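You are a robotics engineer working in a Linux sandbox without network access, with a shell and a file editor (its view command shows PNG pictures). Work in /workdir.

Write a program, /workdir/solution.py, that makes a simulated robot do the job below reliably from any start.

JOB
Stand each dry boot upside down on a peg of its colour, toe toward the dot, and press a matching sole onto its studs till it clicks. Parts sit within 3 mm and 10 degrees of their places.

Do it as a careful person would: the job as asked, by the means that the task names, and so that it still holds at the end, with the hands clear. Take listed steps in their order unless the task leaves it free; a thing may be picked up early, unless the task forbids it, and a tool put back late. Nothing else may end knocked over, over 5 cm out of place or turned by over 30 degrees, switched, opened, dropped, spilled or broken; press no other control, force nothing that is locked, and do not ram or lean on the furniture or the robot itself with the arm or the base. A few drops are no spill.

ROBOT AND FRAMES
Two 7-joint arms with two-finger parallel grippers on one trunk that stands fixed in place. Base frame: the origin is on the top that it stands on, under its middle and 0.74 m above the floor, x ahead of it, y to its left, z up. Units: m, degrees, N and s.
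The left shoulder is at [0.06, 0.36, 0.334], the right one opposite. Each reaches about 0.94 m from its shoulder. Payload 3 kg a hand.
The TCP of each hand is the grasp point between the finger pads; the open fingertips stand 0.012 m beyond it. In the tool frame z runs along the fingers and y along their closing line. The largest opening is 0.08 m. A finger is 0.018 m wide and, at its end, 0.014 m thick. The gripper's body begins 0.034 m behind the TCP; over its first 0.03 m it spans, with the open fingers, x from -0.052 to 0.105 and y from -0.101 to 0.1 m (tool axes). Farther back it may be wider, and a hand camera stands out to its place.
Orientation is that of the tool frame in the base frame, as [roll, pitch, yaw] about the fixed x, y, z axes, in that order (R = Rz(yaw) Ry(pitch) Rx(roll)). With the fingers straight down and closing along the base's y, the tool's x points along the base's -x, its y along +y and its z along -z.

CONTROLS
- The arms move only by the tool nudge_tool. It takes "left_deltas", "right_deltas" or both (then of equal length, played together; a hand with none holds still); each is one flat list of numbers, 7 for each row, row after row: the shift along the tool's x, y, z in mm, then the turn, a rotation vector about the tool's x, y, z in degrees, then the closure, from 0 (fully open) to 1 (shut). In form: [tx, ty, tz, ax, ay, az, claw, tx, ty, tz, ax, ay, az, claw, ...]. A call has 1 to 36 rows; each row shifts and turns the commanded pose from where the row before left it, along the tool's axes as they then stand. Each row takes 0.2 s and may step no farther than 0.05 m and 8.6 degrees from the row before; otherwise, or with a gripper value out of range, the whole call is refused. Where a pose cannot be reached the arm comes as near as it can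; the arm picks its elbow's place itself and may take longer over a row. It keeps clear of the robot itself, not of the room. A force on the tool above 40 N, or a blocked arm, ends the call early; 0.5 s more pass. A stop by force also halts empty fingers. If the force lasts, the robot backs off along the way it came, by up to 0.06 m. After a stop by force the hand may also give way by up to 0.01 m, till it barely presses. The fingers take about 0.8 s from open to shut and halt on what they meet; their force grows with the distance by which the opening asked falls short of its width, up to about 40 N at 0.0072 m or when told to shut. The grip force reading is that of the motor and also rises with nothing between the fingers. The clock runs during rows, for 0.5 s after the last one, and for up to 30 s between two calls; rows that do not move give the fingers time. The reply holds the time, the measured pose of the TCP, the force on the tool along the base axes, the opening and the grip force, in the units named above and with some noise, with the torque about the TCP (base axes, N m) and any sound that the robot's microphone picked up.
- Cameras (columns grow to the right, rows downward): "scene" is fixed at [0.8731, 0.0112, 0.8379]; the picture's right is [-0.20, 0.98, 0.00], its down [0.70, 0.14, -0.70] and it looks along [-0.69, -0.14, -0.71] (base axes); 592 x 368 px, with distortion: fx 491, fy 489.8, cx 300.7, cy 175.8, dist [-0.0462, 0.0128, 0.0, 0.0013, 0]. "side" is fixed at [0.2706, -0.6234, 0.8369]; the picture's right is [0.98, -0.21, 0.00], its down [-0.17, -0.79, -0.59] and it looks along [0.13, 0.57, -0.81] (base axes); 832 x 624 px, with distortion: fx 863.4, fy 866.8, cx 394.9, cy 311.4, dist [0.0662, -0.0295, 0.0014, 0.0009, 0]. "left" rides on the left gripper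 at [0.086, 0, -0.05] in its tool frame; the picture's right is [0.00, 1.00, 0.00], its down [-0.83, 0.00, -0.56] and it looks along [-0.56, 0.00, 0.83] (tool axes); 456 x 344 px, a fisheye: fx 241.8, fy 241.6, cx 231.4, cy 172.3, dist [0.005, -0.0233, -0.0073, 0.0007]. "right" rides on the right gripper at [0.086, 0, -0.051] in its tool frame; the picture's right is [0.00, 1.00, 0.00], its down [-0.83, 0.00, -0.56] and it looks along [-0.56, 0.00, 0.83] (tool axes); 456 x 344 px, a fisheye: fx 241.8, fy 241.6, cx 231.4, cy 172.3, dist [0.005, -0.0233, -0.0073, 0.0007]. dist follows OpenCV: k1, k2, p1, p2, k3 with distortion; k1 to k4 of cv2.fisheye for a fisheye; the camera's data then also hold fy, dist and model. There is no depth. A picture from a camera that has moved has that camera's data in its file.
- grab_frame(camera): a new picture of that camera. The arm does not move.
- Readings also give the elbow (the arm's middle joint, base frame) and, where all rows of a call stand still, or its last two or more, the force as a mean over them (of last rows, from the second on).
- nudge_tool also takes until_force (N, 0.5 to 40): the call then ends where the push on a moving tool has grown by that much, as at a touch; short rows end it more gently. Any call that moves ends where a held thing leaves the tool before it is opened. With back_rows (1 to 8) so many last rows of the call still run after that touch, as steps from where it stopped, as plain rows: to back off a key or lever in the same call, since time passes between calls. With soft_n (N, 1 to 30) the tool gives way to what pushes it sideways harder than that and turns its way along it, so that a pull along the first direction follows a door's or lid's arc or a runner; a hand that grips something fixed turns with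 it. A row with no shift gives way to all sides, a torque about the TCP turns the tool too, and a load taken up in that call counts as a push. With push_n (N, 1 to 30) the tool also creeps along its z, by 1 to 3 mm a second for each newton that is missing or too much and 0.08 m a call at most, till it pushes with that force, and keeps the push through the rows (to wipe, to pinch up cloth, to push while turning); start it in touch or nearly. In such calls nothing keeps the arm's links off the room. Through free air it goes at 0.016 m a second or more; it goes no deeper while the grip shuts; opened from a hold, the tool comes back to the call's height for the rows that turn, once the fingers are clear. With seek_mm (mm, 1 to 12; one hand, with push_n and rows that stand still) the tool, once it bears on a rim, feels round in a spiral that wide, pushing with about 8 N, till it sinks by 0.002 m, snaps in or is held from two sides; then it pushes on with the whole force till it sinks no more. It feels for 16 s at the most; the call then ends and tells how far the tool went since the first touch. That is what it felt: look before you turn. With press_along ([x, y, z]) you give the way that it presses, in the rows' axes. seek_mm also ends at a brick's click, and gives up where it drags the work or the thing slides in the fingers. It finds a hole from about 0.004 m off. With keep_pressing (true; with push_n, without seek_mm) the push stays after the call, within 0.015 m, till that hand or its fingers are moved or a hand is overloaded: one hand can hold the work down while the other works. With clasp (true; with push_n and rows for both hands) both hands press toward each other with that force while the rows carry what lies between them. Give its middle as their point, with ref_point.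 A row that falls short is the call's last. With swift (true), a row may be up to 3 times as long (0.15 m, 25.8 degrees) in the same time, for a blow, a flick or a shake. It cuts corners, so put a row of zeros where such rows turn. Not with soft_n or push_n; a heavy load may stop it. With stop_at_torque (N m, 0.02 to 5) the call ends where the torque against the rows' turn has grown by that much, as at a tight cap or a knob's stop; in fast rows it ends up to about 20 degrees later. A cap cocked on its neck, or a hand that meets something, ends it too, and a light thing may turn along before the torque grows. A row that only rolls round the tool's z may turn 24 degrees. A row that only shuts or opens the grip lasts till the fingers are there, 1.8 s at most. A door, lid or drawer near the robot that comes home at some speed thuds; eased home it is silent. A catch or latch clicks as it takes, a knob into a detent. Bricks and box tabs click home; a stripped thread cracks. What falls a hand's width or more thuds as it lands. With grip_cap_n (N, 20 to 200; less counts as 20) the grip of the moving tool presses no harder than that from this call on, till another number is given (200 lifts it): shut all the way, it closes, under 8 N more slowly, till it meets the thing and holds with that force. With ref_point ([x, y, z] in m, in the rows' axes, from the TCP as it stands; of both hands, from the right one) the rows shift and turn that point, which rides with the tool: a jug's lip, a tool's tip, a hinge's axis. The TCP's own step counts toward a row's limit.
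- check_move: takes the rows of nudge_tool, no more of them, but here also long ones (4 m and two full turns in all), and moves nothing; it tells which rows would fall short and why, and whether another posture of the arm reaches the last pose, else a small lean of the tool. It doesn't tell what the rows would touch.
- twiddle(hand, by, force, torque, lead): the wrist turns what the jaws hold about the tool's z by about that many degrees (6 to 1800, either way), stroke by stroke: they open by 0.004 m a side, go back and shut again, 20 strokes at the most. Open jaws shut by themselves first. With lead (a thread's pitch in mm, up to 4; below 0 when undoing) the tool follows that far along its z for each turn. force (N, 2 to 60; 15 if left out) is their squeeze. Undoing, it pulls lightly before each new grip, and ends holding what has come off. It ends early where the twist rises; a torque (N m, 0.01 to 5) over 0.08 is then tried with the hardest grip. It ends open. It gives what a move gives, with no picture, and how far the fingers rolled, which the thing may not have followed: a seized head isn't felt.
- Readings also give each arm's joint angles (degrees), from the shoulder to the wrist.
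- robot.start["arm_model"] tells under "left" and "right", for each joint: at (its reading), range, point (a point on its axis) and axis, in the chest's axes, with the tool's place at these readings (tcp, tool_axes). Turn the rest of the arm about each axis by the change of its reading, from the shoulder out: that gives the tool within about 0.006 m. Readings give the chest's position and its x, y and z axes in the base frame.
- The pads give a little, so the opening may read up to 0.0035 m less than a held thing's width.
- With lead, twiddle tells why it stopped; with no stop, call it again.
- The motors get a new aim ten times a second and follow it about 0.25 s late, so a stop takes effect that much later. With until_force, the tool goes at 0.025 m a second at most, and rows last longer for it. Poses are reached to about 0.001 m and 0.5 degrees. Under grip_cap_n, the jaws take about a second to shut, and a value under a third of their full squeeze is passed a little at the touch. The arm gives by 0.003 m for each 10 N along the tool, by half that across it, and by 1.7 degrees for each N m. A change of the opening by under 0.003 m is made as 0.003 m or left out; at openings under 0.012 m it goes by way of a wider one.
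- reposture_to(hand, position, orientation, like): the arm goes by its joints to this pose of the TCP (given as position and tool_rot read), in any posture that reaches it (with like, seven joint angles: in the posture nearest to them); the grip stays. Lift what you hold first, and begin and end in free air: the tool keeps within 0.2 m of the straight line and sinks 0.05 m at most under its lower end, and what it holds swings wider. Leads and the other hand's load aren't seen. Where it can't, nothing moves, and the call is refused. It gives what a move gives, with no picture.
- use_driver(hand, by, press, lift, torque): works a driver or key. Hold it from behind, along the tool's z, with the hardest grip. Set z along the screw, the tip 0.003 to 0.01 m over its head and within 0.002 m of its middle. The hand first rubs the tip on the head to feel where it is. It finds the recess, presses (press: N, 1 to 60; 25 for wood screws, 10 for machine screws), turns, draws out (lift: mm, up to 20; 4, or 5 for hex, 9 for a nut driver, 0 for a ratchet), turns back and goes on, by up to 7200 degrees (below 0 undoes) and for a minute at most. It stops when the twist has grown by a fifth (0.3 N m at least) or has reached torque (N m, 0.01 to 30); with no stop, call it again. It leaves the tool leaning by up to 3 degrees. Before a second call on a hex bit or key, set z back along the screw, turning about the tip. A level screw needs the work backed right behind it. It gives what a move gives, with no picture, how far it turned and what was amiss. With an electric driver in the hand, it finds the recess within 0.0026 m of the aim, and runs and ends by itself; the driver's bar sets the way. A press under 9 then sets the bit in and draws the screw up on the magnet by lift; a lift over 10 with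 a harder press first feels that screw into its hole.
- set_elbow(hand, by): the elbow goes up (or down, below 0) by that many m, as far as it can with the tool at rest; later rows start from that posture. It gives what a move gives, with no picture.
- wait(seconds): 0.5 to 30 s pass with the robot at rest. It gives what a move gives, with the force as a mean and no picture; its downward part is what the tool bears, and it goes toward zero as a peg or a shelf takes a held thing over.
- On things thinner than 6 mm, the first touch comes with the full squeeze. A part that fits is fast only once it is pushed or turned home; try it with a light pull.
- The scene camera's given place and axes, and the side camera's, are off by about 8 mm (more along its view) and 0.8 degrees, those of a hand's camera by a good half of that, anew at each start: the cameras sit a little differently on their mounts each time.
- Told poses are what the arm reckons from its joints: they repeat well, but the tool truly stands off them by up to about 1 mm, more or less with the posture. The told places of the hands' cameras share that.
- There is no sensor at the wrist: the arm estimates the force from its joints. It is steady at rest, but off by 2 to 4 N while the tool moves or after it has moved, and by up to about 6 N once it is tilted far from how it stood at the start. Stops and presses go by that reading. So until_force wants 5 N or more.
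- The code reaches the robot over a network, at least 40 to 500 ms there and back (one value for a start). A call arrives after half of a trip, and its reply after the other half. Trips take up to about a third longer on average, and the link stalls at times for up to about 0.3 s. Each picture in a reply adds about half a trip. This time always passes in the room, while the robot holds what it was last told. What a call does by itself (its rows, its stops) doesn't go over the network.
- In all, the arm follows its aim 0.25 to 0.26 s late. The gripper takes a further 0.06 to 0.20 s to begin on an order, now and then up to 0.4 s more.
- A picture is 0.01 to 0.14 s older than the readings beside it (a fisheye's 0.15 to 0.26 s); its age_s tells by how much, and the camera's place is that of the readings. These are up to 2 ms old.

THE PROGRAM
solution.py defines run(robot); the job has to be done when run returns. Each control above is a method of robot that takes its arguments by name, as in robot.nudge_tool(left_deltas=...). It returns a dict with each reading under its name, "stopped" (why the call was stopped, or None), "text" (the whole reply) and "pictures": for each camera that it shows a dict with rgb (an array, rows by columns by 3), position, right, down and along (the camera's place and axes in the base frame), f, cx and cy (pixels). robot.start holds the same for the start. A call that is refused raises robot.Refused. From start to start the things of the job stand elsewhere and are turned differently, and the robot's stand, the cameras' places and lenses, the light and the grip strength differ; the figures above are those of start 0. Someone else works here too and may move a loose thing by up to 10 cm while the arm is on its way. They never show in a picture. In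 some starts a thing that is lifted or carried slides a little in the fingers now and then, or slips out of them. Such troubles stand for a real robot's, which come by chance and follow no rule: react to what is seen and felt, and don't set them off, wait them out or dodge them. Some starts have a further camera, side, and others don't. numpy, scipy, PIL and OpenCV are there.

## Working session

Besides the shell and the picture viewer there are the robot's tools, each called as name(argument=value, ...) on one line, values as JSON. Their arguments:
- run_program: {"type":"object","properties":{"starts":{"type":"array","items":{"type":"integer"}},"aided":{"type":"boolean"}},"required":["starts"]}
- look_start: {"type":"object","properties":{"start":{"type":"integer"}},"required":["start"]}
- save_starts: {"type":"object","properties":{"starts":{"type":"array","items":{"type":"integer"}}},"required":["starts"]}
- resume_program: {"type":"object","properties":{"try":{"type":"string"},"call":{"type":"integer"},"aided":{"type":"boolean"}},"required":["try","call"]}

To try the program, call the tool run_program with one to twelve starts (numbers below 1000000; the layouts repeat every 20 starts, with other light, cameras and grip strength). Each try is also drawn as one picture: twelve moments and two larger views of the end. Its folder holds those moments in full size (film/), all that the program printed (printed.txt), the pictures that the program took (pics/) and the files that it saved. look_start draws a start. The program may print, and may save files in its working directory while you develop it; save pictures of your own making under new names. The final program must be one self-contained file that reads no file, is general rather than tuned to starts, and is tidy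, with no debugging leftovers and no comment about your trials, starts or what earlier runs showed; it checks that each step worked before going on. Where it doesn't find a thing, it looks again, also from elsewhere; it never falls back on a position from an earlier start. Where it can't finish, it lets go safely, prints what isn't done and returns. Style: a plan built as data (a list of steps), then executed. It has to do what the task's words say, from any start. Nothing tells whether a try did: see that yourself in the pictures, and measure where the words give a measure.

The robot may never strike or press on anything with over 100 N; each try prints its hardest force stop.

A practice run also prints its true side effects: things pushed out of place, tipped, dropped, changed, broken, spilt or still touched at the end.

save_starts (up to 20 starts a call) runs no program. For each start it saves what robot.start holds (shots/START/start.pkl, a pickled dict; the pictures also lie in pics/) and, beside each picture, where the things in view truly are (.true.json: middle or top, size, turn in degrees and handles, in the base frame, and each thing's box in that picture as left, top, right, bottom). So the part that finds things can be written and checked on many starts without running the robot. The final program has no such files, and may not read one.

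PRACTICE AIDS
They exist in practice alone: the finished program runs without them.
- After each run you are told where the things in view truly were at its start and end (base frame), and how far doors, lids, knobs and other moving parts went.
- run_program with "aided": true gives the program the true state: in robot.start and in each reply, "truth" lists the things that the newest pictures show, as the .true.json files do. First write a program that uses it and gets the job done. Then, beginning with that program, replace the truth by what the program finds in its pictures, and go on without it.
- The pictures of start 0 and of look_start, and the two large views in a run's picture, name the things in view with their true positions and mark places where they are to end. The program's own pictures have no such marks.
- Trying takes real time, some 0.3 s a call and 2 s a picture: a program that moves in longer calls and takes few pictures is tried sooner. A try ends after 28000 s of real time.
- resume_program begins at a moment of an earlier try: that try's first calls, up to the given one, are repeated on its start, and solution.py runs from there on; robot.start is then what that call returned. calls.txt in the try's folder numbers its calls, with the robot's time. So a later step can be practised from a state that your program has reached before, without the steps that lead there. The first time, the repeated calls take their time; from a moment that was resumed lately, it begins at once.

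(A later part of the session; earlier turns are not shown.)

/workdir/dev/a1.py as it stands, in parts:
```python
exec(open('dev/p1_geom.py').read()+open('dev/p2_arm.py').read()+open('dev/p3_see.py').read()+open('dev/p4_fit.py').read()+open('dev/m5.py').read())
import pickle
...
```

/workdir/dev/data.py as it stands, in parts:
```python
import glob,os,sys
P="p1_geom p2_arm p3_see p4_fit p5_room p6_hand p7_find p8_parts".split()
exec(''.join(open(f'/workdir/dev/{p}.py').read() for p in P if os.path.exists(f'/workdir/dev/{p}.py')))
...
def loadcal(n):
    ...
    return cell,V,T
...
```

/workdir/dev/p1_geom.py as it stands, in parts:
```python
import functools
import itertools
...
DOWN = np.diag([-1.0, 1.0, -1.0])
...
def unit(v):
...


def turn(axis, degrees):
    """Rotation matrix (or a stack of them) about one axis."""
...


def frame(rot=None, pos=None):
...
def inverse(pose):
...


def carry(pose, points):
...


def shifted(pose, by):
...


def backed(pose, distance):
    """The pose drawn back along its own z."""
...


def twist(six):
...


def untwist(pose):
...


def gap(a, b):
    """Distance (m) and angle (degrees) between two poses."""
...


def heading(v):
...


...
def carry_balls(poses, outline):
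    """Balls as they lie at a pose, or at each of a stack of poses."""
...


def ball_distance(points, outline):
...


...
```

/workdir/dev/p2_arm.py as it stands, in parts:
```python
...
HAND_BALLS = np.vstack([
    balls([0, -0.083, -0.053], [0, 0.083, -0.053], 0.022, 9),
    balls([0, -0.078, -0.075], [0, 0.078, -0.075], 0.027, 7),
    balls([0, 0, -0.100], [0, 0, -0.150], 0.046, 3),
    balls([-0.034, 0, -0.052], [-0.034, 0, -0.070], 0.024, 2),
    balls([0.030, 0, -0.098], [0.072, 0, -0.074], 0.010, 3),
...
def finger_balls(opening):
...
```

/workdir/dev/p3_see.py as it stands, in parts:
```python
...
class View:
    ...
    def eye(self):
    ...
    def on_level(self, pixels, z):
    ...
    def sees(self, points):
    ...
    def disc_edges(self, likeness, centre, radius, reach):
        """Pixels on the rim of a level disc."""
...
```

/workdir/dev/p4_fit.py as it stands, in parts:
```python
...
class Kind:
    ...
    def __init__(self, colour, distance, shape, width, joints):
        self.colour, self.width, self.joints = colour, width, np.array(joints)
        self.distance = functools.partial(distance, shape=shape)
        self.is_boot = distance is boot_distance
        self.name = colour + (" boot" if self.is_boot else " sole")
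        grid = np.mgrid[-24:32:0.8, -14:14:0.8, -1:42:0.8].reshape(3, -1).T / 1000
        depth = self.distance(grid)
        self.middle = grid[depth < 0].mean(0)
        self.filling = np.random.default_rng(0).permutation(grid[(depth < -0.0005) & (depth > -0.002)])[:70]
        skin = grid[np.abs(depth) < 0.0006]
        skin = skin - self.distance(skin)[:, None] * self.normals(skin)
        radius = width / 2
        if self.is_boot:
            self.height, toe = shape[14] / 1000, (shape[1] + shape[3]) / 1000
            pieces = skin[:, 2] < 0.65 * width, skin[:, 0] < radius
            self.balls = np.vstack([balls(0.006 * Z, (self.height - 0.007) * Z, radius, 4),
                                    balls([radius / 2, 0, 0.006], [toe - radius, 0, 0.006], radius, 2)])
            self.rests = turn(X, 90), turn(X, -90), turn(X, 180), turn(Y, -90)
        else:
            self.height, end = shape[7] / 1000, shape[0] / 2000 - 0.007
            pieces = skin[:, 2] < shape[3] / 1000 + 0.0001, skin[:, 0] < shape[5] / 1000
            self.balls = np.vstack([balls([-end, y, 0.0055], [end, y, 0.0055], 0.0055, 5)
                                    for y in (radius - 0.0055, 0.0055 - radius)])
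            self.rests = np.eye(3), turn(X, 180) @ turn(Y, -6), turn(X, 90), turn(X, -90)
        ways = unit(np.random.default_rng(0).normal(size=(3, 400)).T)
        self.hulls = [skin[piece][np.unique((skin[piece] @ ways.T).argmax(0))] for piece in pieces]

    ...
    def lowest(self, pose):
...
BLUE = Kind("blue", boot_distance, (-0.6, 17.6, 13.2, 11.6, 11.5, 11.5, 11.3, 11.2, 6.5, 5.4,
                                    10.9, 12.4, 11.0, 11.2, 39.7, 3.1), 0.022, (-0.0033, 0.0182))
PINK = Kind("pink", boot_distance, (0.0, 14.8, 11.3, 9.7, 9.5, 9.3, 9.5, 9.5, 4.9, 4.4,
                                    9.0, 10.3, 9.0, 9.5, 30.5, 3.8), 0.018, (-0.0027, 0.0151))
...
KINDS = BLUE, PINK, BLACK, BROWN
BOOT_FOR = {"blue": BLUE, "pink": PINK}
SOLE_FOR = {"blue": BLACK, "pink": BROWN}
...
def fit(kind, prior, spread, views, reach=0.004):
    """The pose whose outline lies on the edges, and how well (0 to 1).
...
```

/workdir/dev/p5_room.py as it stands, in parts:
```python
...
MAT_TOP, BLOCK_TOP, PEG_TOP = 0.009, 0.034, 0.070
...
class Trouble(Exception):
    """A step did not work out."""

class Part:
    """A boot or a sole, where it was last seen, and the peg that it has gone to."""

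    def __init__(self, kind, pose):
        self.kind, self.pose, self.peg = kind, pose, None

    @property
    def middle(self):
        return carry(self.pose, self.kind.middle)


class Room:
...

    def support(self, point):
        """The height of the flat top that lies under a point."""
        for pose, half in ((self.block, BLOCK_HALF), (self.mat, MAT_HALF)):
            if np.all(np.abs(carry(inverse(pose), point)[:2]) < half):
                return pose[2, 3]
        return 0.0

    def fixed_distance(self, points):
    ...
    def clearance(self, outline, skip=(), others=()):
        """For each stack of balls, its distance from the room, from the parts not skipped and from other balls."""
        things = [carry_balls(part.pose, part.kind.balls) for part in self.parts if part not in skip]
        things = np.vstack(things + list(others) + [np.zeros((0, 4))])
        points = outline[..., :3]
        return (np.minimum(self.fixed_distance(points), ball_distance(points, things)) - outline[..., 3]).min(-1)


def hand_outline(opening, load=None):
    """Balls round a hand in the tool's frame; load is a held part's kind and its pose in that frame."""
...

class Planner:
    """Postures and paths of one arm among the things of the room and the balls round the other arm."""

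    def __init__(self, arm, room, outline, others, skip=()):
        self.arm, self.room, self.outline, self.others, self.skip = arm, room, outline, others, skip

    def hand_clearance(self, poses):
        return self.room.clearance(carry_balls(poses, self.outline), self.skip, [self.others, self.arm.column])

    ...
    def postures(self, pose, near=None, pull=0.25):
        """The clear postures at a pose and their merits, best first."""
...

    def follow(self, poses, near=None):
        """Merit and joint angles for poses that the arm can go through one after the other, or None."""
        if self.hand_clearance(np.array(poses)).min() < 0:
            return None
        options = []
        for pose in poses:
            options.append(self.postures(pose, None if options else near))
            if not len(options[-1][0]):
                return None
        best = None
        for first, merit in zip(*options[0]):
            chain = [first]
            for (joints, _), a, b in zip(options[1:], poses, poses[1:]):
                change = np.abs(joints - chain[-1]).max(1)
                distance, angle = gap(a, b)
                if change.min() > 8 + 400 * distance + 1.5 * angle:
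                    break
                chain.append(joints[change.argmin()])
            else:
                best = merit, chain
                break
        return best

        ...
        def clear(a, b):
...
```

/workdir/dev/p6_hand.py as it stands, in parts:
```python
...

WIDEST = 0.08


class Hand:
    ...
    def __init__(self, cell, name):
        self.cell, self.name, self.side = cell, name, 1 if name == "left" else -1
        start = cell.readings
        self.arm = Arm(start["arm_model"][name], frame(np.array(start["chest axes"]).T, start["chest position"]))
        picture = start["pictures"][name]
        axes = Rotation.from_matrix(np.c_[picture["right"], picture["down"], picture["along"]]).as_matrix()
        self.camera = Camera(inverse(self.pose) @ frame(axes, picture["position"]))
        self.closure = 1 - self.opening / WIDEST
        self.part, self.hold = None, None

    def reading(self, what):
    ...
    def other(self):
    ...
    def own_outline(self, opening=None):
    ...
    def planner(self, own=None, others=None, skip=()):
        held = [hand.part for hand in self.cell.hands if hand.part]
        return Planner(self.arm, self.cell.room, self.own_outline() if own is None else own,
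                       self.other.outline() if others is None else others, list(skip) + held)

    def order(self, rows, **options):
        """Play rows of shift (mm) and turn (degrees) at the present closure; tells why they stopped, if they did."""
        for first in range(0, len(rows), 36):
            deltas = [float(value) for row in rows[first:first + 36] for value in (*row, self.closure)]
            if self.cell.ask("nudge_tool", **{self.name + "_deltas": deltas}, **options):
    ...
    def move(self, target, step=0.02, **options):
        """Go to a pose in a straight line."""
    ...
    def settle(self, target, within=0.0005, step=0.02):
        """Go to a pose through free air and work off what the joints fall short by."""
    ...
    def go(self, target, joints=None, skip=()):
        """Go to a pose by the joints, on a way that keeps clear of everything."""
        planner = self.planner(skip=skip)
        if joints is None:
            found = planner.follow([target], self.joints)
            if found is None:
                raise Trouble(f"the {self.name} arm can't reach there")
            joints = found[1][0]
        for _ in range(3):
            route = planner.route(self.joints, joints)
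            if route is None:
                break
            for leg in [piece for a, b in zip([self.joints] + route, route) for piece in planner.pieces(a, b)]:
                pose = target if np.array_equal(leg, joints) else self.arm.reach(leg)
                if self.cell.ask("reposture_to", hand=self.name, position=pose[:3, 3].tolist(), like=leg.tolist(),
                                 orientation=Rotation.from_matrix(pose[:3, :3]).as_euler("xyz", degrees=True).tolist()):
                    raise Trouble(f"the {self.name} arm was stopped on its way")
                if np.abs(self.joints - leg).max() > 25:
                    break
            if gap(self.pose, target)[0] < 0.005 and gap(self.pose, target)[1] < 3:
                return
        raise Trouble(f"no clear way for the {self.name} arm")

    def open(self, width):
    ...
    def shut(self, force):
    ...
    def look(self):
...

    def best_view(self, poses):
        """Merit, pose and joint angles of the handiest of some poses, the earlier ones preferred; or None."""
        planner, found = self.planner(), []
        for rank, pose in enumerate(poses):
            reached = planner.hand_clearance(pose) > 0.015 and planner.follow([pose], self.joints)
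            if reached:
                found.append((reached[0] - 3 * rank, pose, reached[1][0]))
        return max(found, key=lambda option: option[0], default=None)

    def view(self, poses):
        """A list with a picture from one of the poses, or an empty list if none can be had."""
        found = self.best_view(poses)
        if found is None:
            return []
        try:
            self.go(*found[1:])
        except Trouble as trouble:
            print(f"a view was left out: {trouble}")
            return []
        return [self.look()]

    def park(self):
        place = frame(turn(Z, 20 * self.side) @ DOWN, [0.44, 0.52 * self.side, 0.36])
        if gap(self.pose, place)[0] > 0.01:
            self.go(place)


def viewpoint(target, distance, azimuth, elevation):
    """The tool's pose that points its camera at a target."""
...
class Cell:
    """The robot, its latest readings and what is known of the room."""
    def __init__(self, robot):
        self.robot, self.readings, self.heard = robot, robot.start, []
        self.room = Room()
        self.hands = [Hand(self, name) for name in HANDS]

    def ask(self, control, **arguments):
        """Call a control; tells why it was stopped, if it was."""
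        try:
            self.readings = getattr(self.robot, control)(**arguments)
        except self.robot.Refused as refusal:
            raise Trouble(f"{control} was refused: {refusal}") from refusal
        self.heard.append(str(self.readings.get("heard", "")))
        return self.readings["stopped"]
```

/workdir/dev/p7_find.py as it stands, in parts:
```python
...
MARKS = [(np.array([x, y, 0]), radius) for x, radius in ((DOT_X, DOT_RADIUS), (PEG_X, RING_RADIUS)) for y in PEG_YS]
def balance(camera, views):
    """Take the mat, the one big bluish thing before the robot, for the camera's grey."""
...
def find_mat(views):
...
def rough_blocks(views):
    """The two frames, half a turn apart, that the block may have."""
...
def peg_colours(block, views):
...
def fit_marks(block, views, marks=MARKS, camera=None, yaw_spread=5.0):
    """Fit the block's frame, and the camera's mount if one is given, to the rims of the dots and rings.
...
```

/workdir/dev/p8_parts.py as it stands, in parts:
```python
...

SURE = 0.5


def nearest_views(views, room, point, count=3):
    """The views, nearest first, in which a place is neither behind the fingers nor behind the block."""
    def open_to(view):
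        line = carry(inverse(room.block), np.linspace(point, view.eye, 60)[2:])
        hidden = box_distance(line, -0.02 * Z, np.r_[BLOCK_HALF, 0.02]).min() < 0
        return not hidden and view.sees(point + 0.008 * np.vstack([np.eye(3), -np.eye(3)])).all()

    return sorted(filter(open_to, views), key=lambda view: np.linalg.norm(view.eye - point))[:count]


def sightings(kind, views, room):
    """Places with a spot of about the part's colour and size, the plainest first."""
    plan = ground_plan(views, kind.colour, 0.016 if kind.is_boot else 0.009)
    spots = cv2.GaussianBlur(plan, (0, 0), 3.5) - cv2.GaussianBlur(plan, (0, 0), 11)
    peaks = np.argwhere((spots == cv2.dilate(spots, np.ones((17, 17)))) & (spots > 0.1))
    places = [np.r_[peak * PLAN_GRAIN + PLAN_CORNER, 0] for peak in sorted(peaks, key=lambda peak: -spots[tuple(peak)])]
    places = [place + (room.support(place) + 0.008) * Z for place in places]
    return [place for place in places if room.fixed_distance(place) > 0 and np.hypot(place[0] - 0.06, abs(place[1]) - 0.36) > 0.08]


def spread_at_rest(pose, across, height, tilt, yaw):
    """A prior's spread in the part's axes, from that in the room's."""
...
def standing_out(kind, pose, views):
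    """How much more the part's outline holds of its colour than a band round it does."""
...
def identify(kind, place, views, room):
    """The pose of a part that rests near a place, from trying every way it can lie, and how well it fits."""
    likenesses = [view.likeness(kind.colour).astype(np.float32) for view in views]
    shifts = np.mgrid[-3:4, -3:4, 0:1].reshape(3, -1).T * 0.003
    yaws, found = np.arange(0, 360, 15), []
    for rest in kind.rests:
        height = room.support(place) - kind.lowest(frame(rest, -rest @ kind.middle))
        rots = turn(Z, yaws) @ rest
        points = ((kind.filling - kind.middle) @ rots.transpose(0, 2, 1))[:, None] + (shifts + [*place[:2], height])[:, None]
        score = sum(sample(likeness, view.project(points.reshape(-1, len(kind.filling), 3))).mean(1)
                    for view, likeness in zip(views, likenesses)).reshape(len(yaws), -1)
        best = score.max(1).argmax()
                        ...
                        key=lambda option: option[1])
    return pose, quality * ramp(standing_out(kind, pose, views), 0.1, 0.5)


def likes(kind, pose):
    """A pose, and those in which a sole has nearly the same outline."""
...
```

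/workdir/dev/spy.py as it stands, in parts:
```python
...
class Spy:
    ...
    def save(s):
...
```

```bash
cd /workdir; python3 - <<'E'
s=open('dev/p8_parts.py').read()
s=s.replace('SURE = 0.5\n','LIKELY, SURE = 0.3, 0.5\n').replace("views), 0.1, 0.5)","views), 0.1, 0.4)")
i=s.index('def nearest_views'); j=s.index('def sightings')
s=s[:i]+'''def nearest_views(views, room, point, count=3):
    """The views, nearest first, in which nothing hides a place."""
    mounted = room.outline([part for part in room.parts if part.peg is not None])

    def open_to(view):
        line = point + np.arange(0.008, 0.2, 0.004)[:, None] * unit(view.eye - point)
        hidden = min(room.fixed_distance(line).min(), ball_distance(line, mounted).min()) < 0
        return not hidden and view.sees(point + 0.008 * np.vstack([np.eye(3), -np.eye(3)])).all()

    return sorted(filter(open_to, views), key=lambda view: np.linalg.norm(view.eye - point))[:count]


'''+s[j:]
s+='''def laid_flat(kind, pose, room):
    """The pose set down on the top beneath it, if it is all but there."""
    middle = carry(pose, kind.middle)
    level = room.support(middle)
    if not kind.is_boot and pose[2, 2] > math.cos(math.radians(9)) and abs(pose[2, 3] - level) < 0.003:
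        return frame(turn(Z, heading(pose[:3, 0])), np.r_[pose[:2, 3], level])
    sunk = level - kind.lowest(pose)
    return shifted(pose, sunk * Z) if 0 < sunk < 0.003 else pose


def take_stock(room, views, near=None):
    """Bring the list of loose parts up to date; those near the given place are measured anew."""
    for part in room.loose():
        seen = nearest_views(views, room, part.middle, 2)
        again = near is not None and np.linalg.norm(part.middle - near) < 0.02
        if again or seen and standing_out(part.kind, part.pose, seen) < 0.15:
            room.parts.remove(part)
    for kind in KINDS:
        for place in sightings(kind, views, room)[:5]:
            seen = nearest_views(views, room, place)
            if not seen or any(np.linalg.norm(part.middle - place) < 0.016 for part in room.loose(kind)):
                continue
            pose, quality = identify(kind, place, seen, room)
            part = Part(kind, laid_flat(kind, pose, room), quality)
            if quality > LIKELY and not any(np.linalg.norm(part.middle - old.middle) < 0.012 for old in room.loose(kind)):
                room.parts.append(part)


'''
open('dev/p8_parts.py','w').write(s)

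s=open('dev/p5_room.py').read()
s=s.replace('''    """A boot or a sole, where it was last seen, and the peg that it has gone to."""

    def __init__(self, kind, pose):
        self.kind, self.pose, self.peg = kind, pose, None
''','''    """A boot or a sole: where it was last seen and how well, and the peg that it has gone to."""

    def __init__(self, kind, pose, quality=1.0):
        self.kind, self.pose, self.quality, self.peg = kind, pose, quality, None
''')
s=s.replace('''    def support(self, point):''','''    def loose(self, kind=None):
        return [part for part in self.parts if part.peg is None and kind in (None, part.kind)]

    def mounted(self, kind):
        """The parts of a kind that are in their places, by peg."""
        return {part.peg: part for part in self.parts if part.peg is not None and part.kind is kind}

    def move_block(self, block):
        for part in self.parts:
            if part.peg is not None:
                part.pose = block @ inverse(self.block) @ part.pose
        self.block = block

    @staticmethod
    def outline(parts):
        return np.vstack([carry_balls(part.pose, part.kind.balls) for part in parts] + [np.zeros((0, 4))])

    def support(self, point):''')
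s=s.replace('''        things = [carry_balls(part.pose, part.kind.balls) for part in self.parts if part not in skip]
        things = np.vstack(things + list(others) + [np.zeros((0, 4))])
''','''        things = np.vstack([self.outline([part for part in self.parts if part not in skip]), *others])
''')
open('dev/p5_room.py','w').write(s)

s=open('dev/p6_hand.py').read()
s=s.replace('''        self.part, self.hold = None, None
''','''        self.part, self.hold, self.grip_width = None, None, 0.0
        self.home = frame(turn(Z, 20 * self.side) @ DOWN, [0.44, 0.52 * self.side, 0.36])
        self.home_joints = self.planner(others=np.zeros((0, 4))).postures(self.home)[0][0]
''')
s=s.replace('''        held = [hand.part for hand in self.cell.hands if hand.part]
        return Planner(self.arm, self.cell.room, self.own_outline() if own is None else own,
                       self.other.outline() if others is None else others, list(skip) + held)
''','''        return Planner(self.arm, self.cell.room, self.own_outline() if own is None else own,
                       self.other.outline() if others is None else others, skip)

    def planner_alone(self, own=None, skip=()):
        """A planner for the time when the other arm is parked."""
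        return self.planner(own, self.other.outline(self.other.home_joints), skip)
''')
s=s.replace('''        planner, found = self.planner(), []''','''        planner, found = self.planner_alone(), []''')
s=s.replace('''        try:
            self.go(*found[1:])
        except Trouble as trouble:
''','''        self.other.park()
        try:
            self.go(*found[1:])
        except NoWay as trouble:
''')
s=s.replace('''        place = frame(turn(Z, 20 * self.side) @ DOWN, [0.44, 0.52 * self.side, 0.36])
        if gap(self.pose, place)[0] > 0.01:
            self.go(place)
''','''        if gap(self.pose, self.home)[0] > 0.01:
            self.go(self.home, self.home_joints)

    def take(self, part, width, force):
        """Shut on a part that lies between the fingers."""
        self.shut(force)
        if abs(self.opening - width) > 0.004:
            self.open(width + 2 * PLAY)
            raise Trouble(f"the fingers missed the {part.kind.name}")
        self.part, self.hold, self.grip_width = part, inverse(self.pose) @ part.pose, self.opening
        if part in self.cell.room.parts:
            self.cell.room.parts.remove(part)

    def release(self, play=PLAY):
        """Open the fingers a little; the part that they held is returned with its pose."""
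        part, self.part = self.part, None
        part.pose = self.pose @ self.hold
        self.open(self.grip_width + 2 * play)
        return part

    def check_grip(self):
        if self.part and self.opening < 0.6 * self.grip_width:
            part, self.part = self.part, None
            below = carry(self.pose @ self.hold, part.kind.middle) * [1, 1, 0]
            self.cell.room.parts.append(Part(part.kind, frame(part.kind.rests[0], below + (self.cell.room.support(below) + 0.005) * Z)))
            raise Trouble(f"the {part.kind.name} slipped out of the {self.name} hand")
''')
s=s.replace('WIDEST = 0.08\n','WIDEST = 0.08\nPLAY = 0.005\n')
s=s.replace('''raise Trouble(f"the {self.name} arm can't reach there")''','''raise NoWay(f"the {self.name} arm can't reach there")''').replace('raise Trouble(f"no clear way','raise NoWay(f"no clear way').replace('raise Trouble(f"{control} was refused','raise NoWay(f"{control} was refused')
s=s.replace('''        return self.readings["stopped"]


''','''        for hand in self.hands:
            hand.check_grip()
        return self.readings["stopped"]


''')
open('dev/p6_hand.py','w').write(s)
s=open('dev/p5_room.py').read()
s=s.replace('''class Part:''','''class NoWay(Trouble):
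    """An arm could not be brought to a pose."""


class Part:''')
open('dev/p5_room.py','w').write(s)
E
cat > dev/p9_grip.py <<'E'
# ---------------------------------------------------------------- grips, and which hand uses which

Grip = collections.namedtuple("Grip", "pose width cost")
Pick = collections.namedtuple("Pick", "merit hand grip joints")
STUD = 0.005
SEAT = {BLUE: 0.0563, PINK: 0.0520}


def final_grip(kind):
    """The grip by the sides in which a part goes onto its place, the camera behind the heel."""
    if kind.is_boot:
        return Grip(frame(turn(Z, 180), [kind.joints.mean(), 0, -0.001]), kind.width, 0)
    return Grip(frame(DOWN, [-0.001, 0, 0.0135]), kind.width, 0)


@functools.lru_cache(None)
def all_grips(kind):
    """Grips from every side, as the tool's pose in the part's frame."""
    if kind.is_boot:
        shaft, foot = 1.42 * kind.width * Z, kind.joints.mean() * X + 0.005 * Z
        closings = [(X, shaft, kind.width + 0.0015, 0), (Y, shaft, kind.width, 5), (Y, foot, kind.width, 5),
                    (X, foot, 1.96 * kind.width, 25), (Z, (kind.height - STUD) / 2 * Z, kind.height + STUD, 50)]
        depths = (0.0045, 0.008)
    else:
        closings = [(Y, 0.0036 * Z, kind.width, 0), (X, 0.0036 * Z, kind.length, 20)]
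        depths = (0.003, 0.007, 0.0099, 0.0115)
    grips = []
    for (axis, middle, width, cost), sign, angle in itertools.product(closings, (1, -1), range(0, 360, 15)):
        along = turn(axis, angle) @ np.roll(axis, 1)
        rot = np.c_[np.cross(sign * axis, along), sign * axis, along]
        for depth, aside in itertools.product(depths, (0, 0.005, -0.005)):
            pose = frame(rot, middle - rot @ [aside, 0, depth])
            outline = carry_balls(pose, np.vstack([hand_outline(width + 2 * PLAY), finger_balls(width + 0.003)]))
            if (kind.distance(outline[:, :3]) - outline[:, 3]).min() > 0.0003:
                grips.append(Grip(pose, width, cost + 1500 * abs(aside) + 2e5 * (depth - 0.004) ** 2))
    return grips


@functools.lru_cache(None)
def giving_grips(kind):
    """The grips that leave room for the other hand to take the part by its final grip."""
    final = final_grip(kind)
    taker = np.vstack([carry_balls(backed(final.pose, back), hand_outline(final.width + 3 * PLAY)) for back in (0, 0.02)])
    grips = []
    for grip in all_grips(kind):
        giver = carry_balls(grip.pose, hand_outline(grip.width + 2 * PLAY))
        room = (ball_distance(giver[:, :3], taker) - giver[:, 3]).min()
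        body = (ball_distance(giver[:len(HAND_BALLS), :3], taker) - HAND_BALLS[:, 3]).min()
        if room > 0.002 and body > 0.006:
            grips.append(grip._replace(cost=grip.cost + 1500 * max(0.018 - body, 0)))
    return grips


def above(tool, back=0.05):
    """From a grip's pose, the pose at which the camera and not the fingers stands over the part."""
    return tool @ frame(pos=[-0.068, 0, -back])


def plan_picks(hands, part, grips, count=1):
    """The best ways to take a part up by one of the grips, as many for each hand as asked."""
    tools = np.array([part.pose @ grip.pose for grip in grips])
    costs = np.array([grip.cost for grip in grips]) + 0.4 * np.degrees(np.arccos(np.clip(-tools[:, 2, 2], -1, 1)))
    picks = []
    for hand in hands:
        found, tried = [], set()
        for width in {grip.width for grip in grips}:
            planner = hand.planner_alone(hand_outline(width + 2 * PLAY), [part])
            chosen = np.flatnonzero([grip.width == width for grip in grips] & (tools[:, 2, 2] < -0.6))
            if len(chosen):
                room = np.min([planner.hand_clearance(backed(tools[chosen], back)) for back in (0, 0.01, 0.02, 0.04)], 0)
                found += [(costs[index], index, planner) for index in chosen[room > 0.0006]]
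        own = []
        for cost, index, planner in sorted(found, key=lambda option: option[:2]):
            way = tuple(np.round(tools[index, :3, :3].ravel(), 2))
            if way in tried or sum(pick.merit > BEST_MERIT - cost for pick in own) >= count:
                continue
            tried.add(way)
            reached = planner.follow([backed(tools[index], 0.04), tools[index], shifted(tools[index], 0.06 * Z)])
            if reached:
                own.append(Pick(reached[0] - cost, hand, grips[index], reached[1][0]))
        picks += sorted(own, key=lambda pick: -pick.merit)[:count]
    return sorted(picks, key=lambda pick: -pick.merit)


def place_for(room, kind, peg):
    """The pose in which a part is to end at a peg."""
    if kind.is_boot:
        return room.peg(peg) @ frame(turn(X, 180), SEAT[kind] * Z)
    boot = BOOT_FOR[room.colours[peg]]
    return room.peg(peg) @ frame(pos=[boot.joints.mean() - kind.joints.mean(), 0, SEAT[boot]])


def plan_peg(hand, kind, pegs):
    """The merit and number of the peg that a hand serves best with a part in its final grip, or None."""
    room, grip, found = hand.cell.room, final_grip(kind), []
    for peg in pegs:
        tool = place_for(room, kind, peg) @ grip.pose
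        planner = hand.planner_alone(hand_outline(grip.width), [part for part in room.parts if part.peg == peg])
        reached = planner.follow([backed(tool, 0.06), tool])
        if reached and planner.follow([above(tool, 0.06)]):
            found.append((reached[0], peg))
    return max(found, default=None)


def plan_meeting(giver, kind, hold, width):
    """Where a part that one hand holds can be handed over: its pose there and both arms' joint angles, or None."""
    taker, grip, mat = giver.other, final_grip(kind), giver.cell.room.mat
    to_giver, to_taker = -hold[2, :3], -grip.pose[:3, 2]
    across = unit(to_giver - to_taker) * giver.side
    upward = unit(to_giver + to_taker + 0.01 * np.cross(across, X + Y + Z))
    upward = unit(upward - (upward @ across) * across)
    level = np.array([np.cross(across, upward), across, upward])
    rolls = (0, 20, -20) if to_giver @ to_taker > -0.8 else range(0, 360, 45)
    best = None
    for (forward, height), roll, yaw in itertools.product(((0.05, 0.15), (0.09, 0.19), (0.15, 0.2)), rolls, (0, 25, -25)):
        pose = frame(turn(Z, yaw) @ turn(Y, roll) @ level, [mat[0, 3] + forward, mat[1, 3] / 2, height])
        giving, taking = pose @ inverse(hold), pose @ grip.pose
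        planner = giver.planner_alone(hand_outline(width, (kind, hold)))
        gives = planner.hand_clearance(giving) > 0.015 and planner.follow([giving, backed(giving, 0.06)])
        if not gives:
            continue
        planner = taker.planner(hand_outline(grip.width + 3 * PLAY), giver.outline(gives[1][0], hand_outline(width)))
        takes = planner.follow([backed(taking, 0.05), taking])
        if takes and (best is None or min(gives[0], takes[0]) - 100 * forward > best[0]):
            best = min(gives[0], takes[0]) - 100 * forward, pose, gives[1][0], takes[1][0]
            if best[0] > GOOD_MERIT:
                break
    return best and best[1:]


def plan_fetch(cell, part, pegs):
    """How to get a part into its final grip from where it lies: the pick, whether it is then handed over, and the peg."""
    kind, found = part.kind, []
    at_peg = {hand: plan_peg(hand, kind, pegs) for hand in cell.hands}
    if kind.is_boot or part.pose[2, 2] > 0.999:
        for pick in plan_picks([hand for hand in cell.hands if at_peg[hand]], part, [final_grip(kind)]):
            found.append((min(pick.merit, at_peg[pick.hand][0]), pick, False, at_peg[pick.hand][1]))
    if not found and (kind.is_boot or part.pose[2, 2] < 0.5):
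        for pick in plan_picks([hand for hand in cell.hands if at_peg[hand.other]], part, giving_grips(kind)):
            found.append((min(pick.merit, at_peg[pick.hand.other][0]), pick, True, at_peg[pick.hand.other][1]))
    for _, pick, handed, peg in sorted(found, key=lambda option: -option[0]):
        if not handed or plan_meeting(pick.hand, kind, inverse(pick.grip.pose), pick.grip.width):
            return pick, handed, peg
    return None


def plan_put_down(hand, kind, hold, width, pegs=()):
    """A free place on the mat for a held part, if possible one from which it can be fetched: its pose and the joints."""
    cell, room = hand.cell, hand.cell.room
    spots = [carry(room.mat, [x, y, 0]) for x in (0.055, 0.0, -0.055) for y in np.arange(-0.21, 0.22, 0.035)]
    spots = [spot for spot in spots if room.clearance(np.r_[spot + 0.04 * Z, 0.0][None]) > 0.038 - 0.007
             and ball_distance(spot, room.outline(room.loose())) > 0.045]
    spots.sort(key=lambda spot: np.linalg.norm(spot[:2] - [0.4, 0.04 * hand.side]))
    rest = max(kind.rests, key=lambda rest: -(rest @ hold[2, :3])[2])
    planner, found = hand.planner_alone(hand_outline(width + 2 * PLAY)), []
    for spot, yaw in itertools.product(spots[:8], range(0, 360, 45)):
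        pose = frame(turn(Z, yaw) @ rest, spot - turn(Z, yaw) @ rest @ kind.middle)
        pose = shifted(pose, (MAT_TOP - kind.lowest(pose)) * Z)
        tool = pose @ inverse(hold)
        tool = shifted(tool, np.clip(0.001 - planner.hand_clearance(tool), 0, 0.004) * Z)
        reached = planner.follow([shifted(tool, 0.06 * Z), tool, backed(tool, 0.04)], hand.joints)
        if reached:
            found.append((reached[0], pose, tool, reached[1][0]))
    found.sort(key=lambda option: -option[0])
    handy = (option for option in found[:12] if pegs and plan_fetch(cell, Part(kind, option[1]), pegs))
    best = next(handy, found[0] if found else None)
    return best and best[2:]


E
cat > dev/p10_job.py <<'E'
# ---------------------------------------------------------------- looking

AZIMUTHS = (0, 40, -40, 80, -80, 120, -120, 180)


def overview(cell, round_number=0):
    """Pictures of the whole table from both hands; later rounds take them from elsewhere."""
    swing, views = (0, 40, -40)[round_number % 3], []
    for hand in cell.hands:
        if not hand.part and hand.opening < 0.07:
            hand.open(WIDEST)
        for x, y, azimuth, elevation in ((0.42, 0.25, 130, 70), (0.20, 0.25, 180, 50), (0.25, 0.04, 180, 60), (0.25, 0.0, 70, 65)):
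            views += hand.view([viewpoint(np.array([x, y * hand.side, 0]), 0.34, (azimuth + swing + more) * -hand.side, elevation)
                                for more in (0, 25, -25, 50, -50)])
    return views


def block_views(hand, block, ways):
    return [view for azimuth, elevation, distance in ways for view in hand.view(
        [viewpoint(block[:3, 3], distance + back, (azimuth + more) * -hand.side, elevation)
         for back in (0, 0.05) for more in (0, 20, -20, 40, -40)])]


def set_up(cell):
    """Find the mat and the block, fit each camera's mount on the block's marks, and find the parts."""
    room = cell.room
    views = overview(cell, cell.rounds)
    cell.rounds += 1
    for hand in cell.hands:
        balance(hand.camera, [view for view in views if view.camera is hand.camera])
    room.mat, guesses = find_mat(views), rough_blocks(views)
    room.block, blocks = guesses[0], []
    for hand in cell.hands[::-1]:
        close = block_views(hand, room.block, ((180, 62, 0.2), (120, 86, 0.17), (70, 64, 0.18), (0, 88, 0.16), (0, 62, 0.19), (-60, 75, 0.17)))
        fits = []
        for guess in guesses:
            hand.camera.mount = hand.camera.told_mount
            block, shares = fit_marks(guess, close, camera=hand.camera)
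            fits.append((shares.mean(), block, hand.camera.mount))
        share, block, hand.camera.mount = max(fits, key=lambda option: option[0])
        if share < 0.6 or len(close) < 4:
            raise Trouble(f"the {hand.name} camera did not see the block's marks well")
        guesses, room.colours = [block], peg_colours(block, close)
        blocks.append(block)
        views += close
    room.block = frame(blocks[1][:3, :3], np.r_[(blocks[0][:2, 3] + blocks[1][:2, 3]) / 2, BLOCK_TOP])
    room.mat = find_mat(views)
    take_stock(room, views)


def inspect(cell, place):
    """Two close pictures of a place, by the hand that gets at it best."""
    def poses(azimuths, elevation):
        return [viewpoint(place, distance, azimuth, elevation) for distance in (0.15, 0.21) for azimuth in azimuths]

    options = [(hand.best_view(poses(AZIMUTHS, 60)), hand) for hand in cell.hands]
    options = sorted([option for option in options if option[0]], key=lambda option: -option[0][0])
    for (_, pose, _), hand in options:
        azimuth = heading(-pose[:3, 0])
        views = hand.view([pose]) + hand.view(poses(azimuth + np.array([60, -60, 30, -30, 0, 90, -90]), 76))
        if len(nearest_views(views, cell.room, place)) < 2:
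            views += hand.view(poses(azimuth + np.array([180, 135, -135, 90, -90]), 85))
        if nearest_views(views, cell.room, place):
            return views
    return []


def locate(cell, kind):
    """A loose part of a kind, just seen from close by."""
    room = cell.room
    for search in range(4):
        if search:
            take_stock(room, overview(cell, cell.rounds))
            cell.rounds += 1
        for _ in range(4):
            if not room.loose(kind):
                break
            guess = max(room.loose(kind), key=lambda part: part.quality - np.linalg.norm(part.middle - room.mat[:3, 3]))
            take_stock(room, inspect(cell, guess.middle), guess.middle)
            for part in room.loose(kind):
                if np.linalg.norm(part.middle - guess.middle) < 0.03:
                    if part.quality > SURE:
                        return part
                    room.parts.remove(part)
    raise Trouble(f"no loose {kind.name} was found")


def find_block_again(cell, views, peg):
    """Measure the block as the hand at work sees it; if it is gone from its place, search for it."""
    room = cell.room
    taken = {part.peg for part in room.parts}
    marks = [MARKS[peg], MARKS[peg + 4]] + [MARKS[index] for index in range(8) if index % 4 not in taken | {peg}]
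    block, shares = fit_marks(room.block, views, marks, yaw_spread=2.0)
    if shares[:2].sum() < 0.6:
        raise Trouble("the block is not where it was")
    room.move_block(block)


# ---------------------------------------------------------------- taking up, handing over, putting down

GRIP_FORCE = {True: 30, False: 200}


def pick_up(pick, part):
    """Take a last look at a part, grip it and lift it."""
    hand, grip, kind, room = pick.hand, pick.grip, part.kind, pick.hand.cell.room
    hand.other.park()
    hand.open(grip.width + 2 * PLAY)
    tool = part.pose @ grip.pose
    top = hand.planner().follow([above(tool)], pick.joints)
    views = hand.view([above(tool)], pick.joints) if top and np.abs(top[1][0] - pick.joints).max() < 60 else []
    hand.go(backed(tool, 0.04), pick.joints)
    views.append(hand.look())
    flat = not kind.is_boot and part.pose[2, 2] > 0.999
    spread = spread_at_rest(part.pose, 2, 0.7, 0.1 if flat else 2, 4)
    pose, quality = fit(kind, part.pose, spread, views)
    turned = not kind.is_boot and fit(kind, likes(kind, pose)[3], spread, views)[1] > quality + 0.03
    if quality < SURE or turned or gap(pose, part.pose)[0] > 0.005:
        raise Trouble(f"the {kind.name} does not lie as it did")
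    part.pose = pose
    tool = pose @ grip.pose
    sunk = np.clip(0.0008 - hand.planner(skip=[part]).hand_clearance(tool), 0, 0.0015)
    hand.settle(backed(tool, 0.012), 0.001)
    hand.settle(shifted(tool, sunk * Z), 0.0005, 0.006)
    hand.take(part, grip.width, GRIP_FORCE[kind.is_boot])
    hand.hold = centred(hand.hold, grip)
    hand.move(shifted(hand.pose, 0.06 * Z), 0.012)
    check_hold(hand, hand.look())


def centred(hold, grip):
    """A part's pose in the hand once the fingers have shut and squared it."""
    off = untwist(hold @ grip.pose)
    return twist(off * [1, 0, 1, 1, 1, 0]) @ inverse(grip.pose)


def check_hold(hand, view):
    """See how the part lies in the fingers; tells by how much (m, degrees) it has slid."""
    kind, before = hand.part.kind, view.tool @ hand.hold
    closing = hand.hold[1, :3] ** 2
    pose, quality = fit(kind, before, np.r_[2 - 1.7 * closing, 1.5 + 4.5 * closing], [view])
    slid = gap(before, pose)
    TRACE("hold", hand.name, kind.name, round(quality, 2), untwist(inverse(before) @ pose) * [1000, 1000, 1000, 57.3, 57.3, 57.3], hand=hand)
    return slid


def hand_over(giver):
    """Pass the held part to the other hand, which takes it by its final grip."""
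    taker, part = giver.other, giver.part
    kind, grip = part.kind, final_grip(part.kind)
    meeting = plan_meeting(giver, kind, giver.hold, giver.grip_width)
    if not meeting:
        raise Trouble("no place was found to hand the part over")
    pose, giver_joints, taker_joints = meeting
    giver.go(pose @ inverse(giver.hold), giver_joints)
    taker.open(grip.width + 3 * PLAY)
    part.pose = giver.pose @ giver.hold
    views, planner = [], taker.planner()
    for tool in (above(part.pose @ grip.pose, 0.07), backed(part.pose @ grip.pose, 0.05)):
        reached = planner.follow([tool], taker_joints, pull=3)
        if reached:
            taker.go(tool, reached[1][0])
            views.append(taker.look())
    before = part.pose
    part.pose, quality = fit(kind, part.pose, (3, 3, 3, 5, 5, 5), views)
    TRACE("meet", len(views), round(quality, 2), untwist(inverse(before) @ part.pose) * [1000, 1000, 1000, 57.3, 57.3, 57.3])
    if quality < 0.45:
        raise Trouble(f"the {kind.name} was not seen well in the {giver.name} hand")
    taker.settle(backed(part.pose @ grip.pose, 0.02), 0.001)
    taker.settle(part.pose @ grip.pose, 0.0006, 0.006)
    taker.take(part, grip.width, GRIP_FORCE[kind.is_boot])
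    taker.hold = centred(taker.hold, grip)
    giver.release()
    giver.move(backed(giver.pose, 0.06), 0.012)
    check_hold(taker, taker.look())
    giver.park()


def put_down(hand, pegs=()):
    """Lay the held part on a free place of the mat."""
    hand.other.park()
    found = plan_put_down(hand, hand.part.kind, hand.hold, hand.grip_width, pegs)
    if not found:
        raise Trouble(f"no place was found for the {hand.part.kind.name}")
    tool, joints = found
    hand.go(shifted(tool, 0.06 * Z), joints)
    hand.settle(shifted(tool, 0.012 * Z), 0.001)
    hand.move(tool, 0.002, until_force=6)
    hand.cell.room.parts.append(hand.release())
    hand.move(backed(hand.pose, 0.04), 0.012)


def fetch(cell, kind, pegs):
    """Get a loose part into a hand that can bring it to one of the pegs; returns that hand and peg."""
    for _ in range(4):
        part = locate(cell, kind)
        plan = plan_fetch(cell, part, pegs)
        TRACE("plan", kind.name, round(part.quality, 2), part.middle, part.pose[2, :3], plan and (plan[0].hand.name, round(plan[0].merit), round(plan[0].grip.cost), plan[0].joints.round(), plan[1:]))
        if plan:
            pick, handed, peg = plan
            pick_up(pick, part)
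            if not handed:
                return pick.hand, peg
            hand_over(pick.hand)
            if kind.is_boot:
                return pick.hand.other, peg
            put_down(pick.hand.other, pegs)
            continue
        picks = plan_picks(cell.hands, part, all_grips(kind), 3)
        pick = next((pick for pick in picks if plan_put_down(pick.hand, kind, inverse(pick.grip.pose), pick.grip.width)), None)
        if pick is None:
            raise Trouble(f"neither hand gets at the {kind.name}")
        TRACE("relocate", pick.hand.name, round(pick.merit), round(pick.grip.cost), pick.grip.width, pick.joints.round())
        pick_up(pick, part)
        put_down(pick.hand, pegs)
    raise Trouble(f"the {kind.name} could not be brought into a good grip")


# ---------------------------------------------------------------- the job's steps

HOVER = 0.06
STILL = [np.zeros(6)] * 8


def views_at_peg(hand, place):
    """Pictures from right over a peg and from the pose at which the held part hovers over it."""
    hover = shifted(place, HOVER * Z) @ inverse(hand.hold)
    reached = hand.planner().follow([hover, shifted(hover, -0.03 * Z)], hand.joints, pull=0.05)
    if not reached:
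        raise NoWay(f"the {hand.name} hand does not get to the peg")
    views = hand.view([above(hover, 0), above(hover, 0.03)], reached[1][0])
    hand.go(hover, reached[1][0])
    return views + [hand.look()]


def lower_onto_peg(hand, peg, feel):
    """Lower the held boot over a peg; tells whether it went down to its seat."""
    room, kind = hand.cell.room, hand.part.kind
    views = views_at_peg(hand, place_for(room, kind, peg))
    check_hold(hand, views[-1])
    find_block_again(hand.cell, views, peg)
    place = place_for(room, kind, peg)
    seat = place @ inverse(hand.hold)
    entry = PEG_TOP + kind.height - place[2, 3]
    hand.settle(shifted(seat, (entry + 0.004) * Z), 0.0004)
    hand.move(shifted(seat, -0.008 * Z), 0.002, until_force=6)
    TRACE("boot down", ((hand.pose[:3, 3] - seat[:3, 3]) * 1000), hand.reading("contact_force"), hand=hand)
    if feel and hand.pose[2, 3] > seat[2, 3] + entry / 2:
        hand.order(STILL, push_n=8, seek_mm=4)
    if hand.pose[2, 3] < seat[2, 3] + 0.004:
        return True
    hand.move(shifted(hand.pose, 0.04 * Z), 0.006)
    return False


def leave_peg(hand, peg):
    """Let go of a part that sits at its peg, and draw the hand back."""
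    hand.move(shifted(hand.pose, 0.002 * Z))
    part = hand.release(0.0035)
    part.peg = peg
    hand.cell.room.parts.append(part)
    hand.move(shifted(hand.pose, 0.045 * Z), 0.008)
    return part


def is_in_place(room, part, views):
    """Measure a mounted part, and tell whether it sits as it should."""
    place = place_for(room, part.kind, part.peg)
    pose, quality = fit(part.kind, place, (2, 2, 2, 4, 4, 6), views)
    distance, angle = gap(place, pose)
    TRACE("in place", part.kind.name, round(quality, 2), untwist(inverse(place) @ pose) * [1000, 1000, 1000, 57.3, 57.3, 57.3])
    part.pose = pose
    return quality > 0.35 and distance < 0.005 and angle < 10


def stand_boot(cell, colour, count):
    """See to it that so many boots of a colour stand on their pegs."""
    room, kind = cell.room, BOOT_FOR[colour]
    if len(room.mounted(kind)) >= count:
        return
    hand, peg = fetch(cell, kind, [peg for peg in range(4) if room.colours[peg] == colour and peg not in room.mounted(kind)])
    if not any(lower_onto_peg(hand, peg, feel) for feel in (False, True, True)):
        raise Trouble(f"the {kind.name} does not go onto its peg")
    part = leave_peg(hand, peg)
    views = [hand.look()] + hand.view([above(hand.pose, 0.01)], hand.joints)
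    if not is_in_place(room, part, views):
        part.peg = None
        raise Trouble(f"the {kind.name} does not stand on its peg")


def find_studs(boot, view):
    """The middles of a standing boot's two studs, from a picture taken over them; None if they are not seen."""
    likeness, studs = 1 - view.likeness(boot.kind.colour), []
    for x in boot.kind.joints:
        centre = carry(boot.pose, [x, 0, -0.0025])
        for reach in (0.002, 0.001):
            rim = view.on_level(view.disc_edges(likeness, centre, 0.002, reach), centre[2])
            if len(rim) < 14:
                return None
            circle = least_squares(lambda c: np.linalg.norm(1000 * (rim - centre)[:, :2] - c[:2], axis=1) - c[2],
                                   [0, 0, 2], loss="cauchy", f_scale=0.2).x
            centre = centre + np.r_[circle[:2], 0] / 1000
        TRACE("stud", len(rim), circle[2].round(2), carry(inverse(boot.pose), centre) * 1000)
        studs.append(centre)
    span = np.linalg.norm(studs[1] - studs[0]) - np.ptp(boot.kind.joints)
    return studs if abs(span) < 0.001 else None


def set_on_studs(hand, boot, feel):
    """Set the held sole on a boot's studs and press; tells whether it clicked."""
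    cell, room, kind = hand.cell, hand.cell.room, hand.part.kind
    views = views_at_peg(hand, shifted(place_for(room, kind, boot.peg), -0.025 * Z))
    check_hold(hand, views[-1])
    if not is_in_place(room, boot, views):
        raise Trouble(f"the {boot.kind.name} is not where it was")
    studs = find_studs(boot, views[0]) or carry(boot.pose, np.outer(boot.kind.joints, X) - 0.0025 * Z)
    rot = turn(Z, heading(studs[1] - studs[0]))
    seat = frame(rot, np.mean(studs, 0) - 0.0025 * Z - rot @ (kind.joints.mean() * X)) @ inverse(hand.hold)
    hand.settle(shifted(seat, (STUD + 0.008) * Z), 0.001)
    hand.settle(shifted(seat, (STUD + 0.002) * Z), 0.00025)
    TRACE("over studs", ((hand.pose[:3, 3] - seat[:3, 3]) * 1000), hand=hand)
    cell.heard.clear()
    hand.order(STILL, push_n=7)
    TRACE("touch", ((hand.pose[:3, 3] - seat[:3, 3]) * 1000), hand.reading("contact_force"), hand=hand)
    if feel and hand.pose[2, 3] > seat[2, 3] + 0.003:
        hand.order(STILL, push_n=12, seek_mm=3)
        TRACE("seek", ((hand.pose[:3, 3] - seat[:3, 3]) * 1000), hand.reading("contact_force"), hand=hand)
    for force in (13, 19, 25, 30):
        if any(cell.heard) or hand.pose[2, 3] > seat[2, 3] + 0.003:
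            break
        hand.order(STILL, push_n=force)
        TRACE("push", force, ((hand.pose[:3, 3] - seat[:3, 3]) * 1000), hand.reading("contact_force"), hand=hand)
    if any(cell.heard):
        return True
    hand.move(shifted(hand.pose, 0.04 * Z), 0.005)
    return False


def press_sole(cell, colour, count):
    """See to it that so many boots of a colour have their soles."""
    room, kind = cell.room, SOLE_FOR[colour]
    boots = room.mounted(BOOT_FOR[colour])
    if len(room.mounted(kind)) >= count:
        return
    if len(boots) < count:
        raise Trouble(f"no bare {colour} boot stands on a peg")
    hand, peg = fetch(cell, kind, [peg for peg in boots if peg not in room.mounted(kind)])
    if not any(set_on_studs(hand, boots[peg], feel) for feel in (False, False, True, True)):
        raise Trouble(f"the {kind.name} does not click onto its boot")
    hand.move(shifted(hand.pose, 0.004 * Z))
    part = leave_peg(hand, peg)
    views = [hand.look()] + hand.view([above(hand.pose, 0.01)], hand.joints)
    is_in_place(room, part, views)


def clear_hands(cell):
    """Lay down what the hands hold, and bring both arms out of the way."""
    for hand in cell.hands:
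        if hand.part:
            put_down(hand)
    for hand in cell.hands:
        hand.park()


def recover(cell):
    """After a trouble: draw the hands back from whatever they are near, and lay down what they hold."""
    for hand in cell.hands:
        if hand.planner().hand_clearance(hand.pose) < 0.015:
            hand.move(backed(hand.pose, 0.04), 0.008)
    for hand in cell.hands:
        if hand.part:
            put_down(hand)


Step = collections.namedtuple("Step", "name action arguments")

PLAN = [Step("find the block and the parts", set_up, ())]
PLAN += [Step(f"stand {colour} boot {count} on its peg", stand_boot, (colour, count))
         for colour in ("pink", "blue") for count in (1, 2)]
PLAN += [Step(f"press a sole onto {colour} boot {count}", press_sole, (colour, count))
         for colour in ("pink", "blue") for count in (1, 2)]
PLAN += [Step("clear the hands", clear_hands, ())]


def carry_out(cell, step):
    for _ in range(4):
        try:
            step.action(cell, *step.arguments)
            return True
        except Trouble as trouble:
            print(f"{step.name}: {trouble}")
        try:
            recover(cell)
        except Trouble as trouble:
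            print(f"while making ready again: {trouble}")
    return False


def run(robot):
    cell = Cell(robot)
    undone = [step.name for step in PLAN if not carry_out(cell, step)]
    print("not done: " + "; ".join(undone) if undone else "all done")
E
python3 - <<'E'
import re
def sub(f,a,b):
    s=open(f).read(); assert a in s,(f,a); open(f,'w').write(s.replace(a,b))
sub('dev/p1_geom.py','import functools','import collections\nimport functools')
sub('dev/p4_fit.py','''            self.height, end = shape[7] / 1000, shape[0] / 2000 - 0.007
''','''            self.height, self.length = shape[7] / 1000, shape[0] / 1000
            end = self.length / 2 - 0.007
''')
sub('dev/p5_room.py','''    def follow(self, poses, near=None):''','''    def follow(self, poses, near=None, pull=0.25):''')
sub('dev/p5_room.py','''None if options else near))''','''None if options else near, pull))''')
sub('dev/p5_room.py','''class Planner:''','''BEST_MERIT, GOOD_MERIT = 265, 235


class Planner:''')
sub('dev/p6_hand.py','''    def best_view(self, poses):''','''    def best_view(self, poses, near=None):''')
sub('dev/p6_hand.py','''            reached = planner.hand_clearance(pose) > 0.015 and planner.follow([pose], self.joints)
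''','''            reached = planner.hand_clearance(pose) > 0.01 and planner.follow([pose], *((self.joints, 0.25) if near is None else (near, 2)))
''')
sub('dev/p6_hand.py','''    def view(self, poses):''','''    def view(self, poses, near=None):''')
sub('dev/p6_hand.py','''self.best_view(poses)
''','''self.best_view(poses, near)
''')
sub('dev/p6_hand.py','''robot, robot.start, []
''','''robot, robot.start, []
        self.rounds = 0
''')
E
cat > dev/devrun.py <<'E'
SPY = None
def TRACE(*a, hand=None):
    s = ''
    print(' ', round(SPY.last['t']), len(SPY.log), *[np.round(x, 3 if np.abs(x).max() < 1.01 and len(x) == 3 else 1) if isinstance(x, np.ndarray) else x for x in a], s)
_run = run
def run(robot):
    global SPY
    SPY = Spy(robot)
    try: _run(SPY)
    finally: SPY.save()
E
cat > dev/build.sh <<'E'
cd /workdir/dev; cat p1_geom.py p2_arm.py p3_see.py p4_fit.py p5_room.py p6_hand.py p7_find.py p8_parts.py p9_grip.py p10_job.py spy.py devrun.py > ../solution.py; python3 -m pyflakes ../solution.py 2>/dev/null; python3 -c "exec(open('/workdir/solution.py').read())"
E
bash dev/build.sh; sed -i 's/p8_parts"/p8_parts p9_grip p10_job"/' dev/data.py
cat > dev/a8.py <<'E'
exec(open('/workdir/dev/data.py').read())
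def TRACE(*a,**k): pass
for k in KINDS:
    t0=time.time(); print(k.name,len(all_grips(k)),len(giving_grips(k)),round(time.time()-t0,1))
for n in (7,0,1,10,13,16):
    cell,V,T=loadcal(n); room=cell.room; t0=time.time()
    take_stock(room,[v for v in V if v.tag in('survey','cal')]); print(n,'stock',len(room.parts),round(time.time()-t0,1))
    for p in list(room.parts):
        t0=time.time(); col=p.kind.colour if p.kind.is_boot else {'black':'blue','brown':'pink'}[p.kind.colour]
        pegs=[i for i in range(4) if room.colours[i]==col]
        plan=plan_fetch(cell,p,pegs)
        s=f"  {p.kind.name} {p.quality:.2f} {p.middle.round(3)} "
        if plan: s+=f"{plan[0].hand.name} m{plan[0].merit:.0f} c{plan[0].grip.cost:.0f} w{plan[0].grip.width:.3f} tilt {math.degrees(math.acos(-(p.pose@plan[0].grip.pose)[2,2])):.0f} {plan[0].joints.round()} {plan[1:]}"
        else:
            picks=plan_picks(cell.hands,p,all_grips(p.kind),3); s+='RELOC '+str([(k.hand.name,round(k.merit),round(k.grip.cost),k.grip.width) for k in picks[:3]])
            if picks: k=picks[0]; r=plan_put_down(k.hand,p.kind,inverse(k.grip.pose),k.grip.width,pegs); s+=str(r and (r[0][:3,3],r[1].round()))
        print(s,round(time.time()-t0,1))
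E
python3 dev/a8.py
```

```text
blue boot 1231 302 0.4
pink boot 1302 304 0.4
black sole 1152 190 0.2
brown sole 1152 192 0.2
7 stock 8 8.6
  blue boot 0.48 [ 0.222 -0.305  0.024] right m238 c0 w0.024 tilt 43 [ -3.   9.   1. 163.  22.  51.  -5.] (True, 1) 0.3
  blue boot 0.46 [0.312 0.039 0.021] right m239 c14 w0.024 tilt 15 [  57.   25.    2.  126.   -5.   44. -171.] (True, 1) 0.4
  pink boot 0.58 [0.226 0.1   0.019] right m233 c12 w0.019 tilt 15 [  50.   29.   23.  124.  -25.   47. -193.] (True, 2) 0.5
  pink boot 0.39 [ 0.317 -0.238  0.021] left m237 c12 w0.019 tilt 10 [ 67.  34.   0. 114.  14.  23.   7.] (True, 3) 0.2
  black sole 0.86 [ 0.124 -0.153  0.004] left m244 c0 w0.024 tilt 0 [  43.   32.   35.  131.  -40.   28. -107.] (False, 1) 0.1
  black sole 0.63 [ 0.31  -0.166  0.013] RELOC [('left', 248, 7, 0.024), ('right', 246, 11, 0.024), ('right', 246, 11, 0.024)](array([0.3297, 0.1097, 0.0227]), array([ 42.,   5.,   1., 162.,  -0.,  14.,  43.])) 1.0Traceback (most recent call last):
  File "/workdir/dev/a8.py", line 13, in <module>
    if plan: s+=f"{plan[0].hand.name} m{plan[0].merit:.0f} c{plan[0].grip.cost:.0f} w{plan[0].grip.width:.3f} tilt {math.degrees(math.acos(-(p.pose@plan[0].grip.pose)[2,2])):.0f} {plan[0].joints.round()} {plan[1:]}"
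                                                                                                                                 ~~~~~~~~~^^^^^^^^^^^^^^^^^^^^^^^^^^^^^^^^^^
ValueError: math domain error
```

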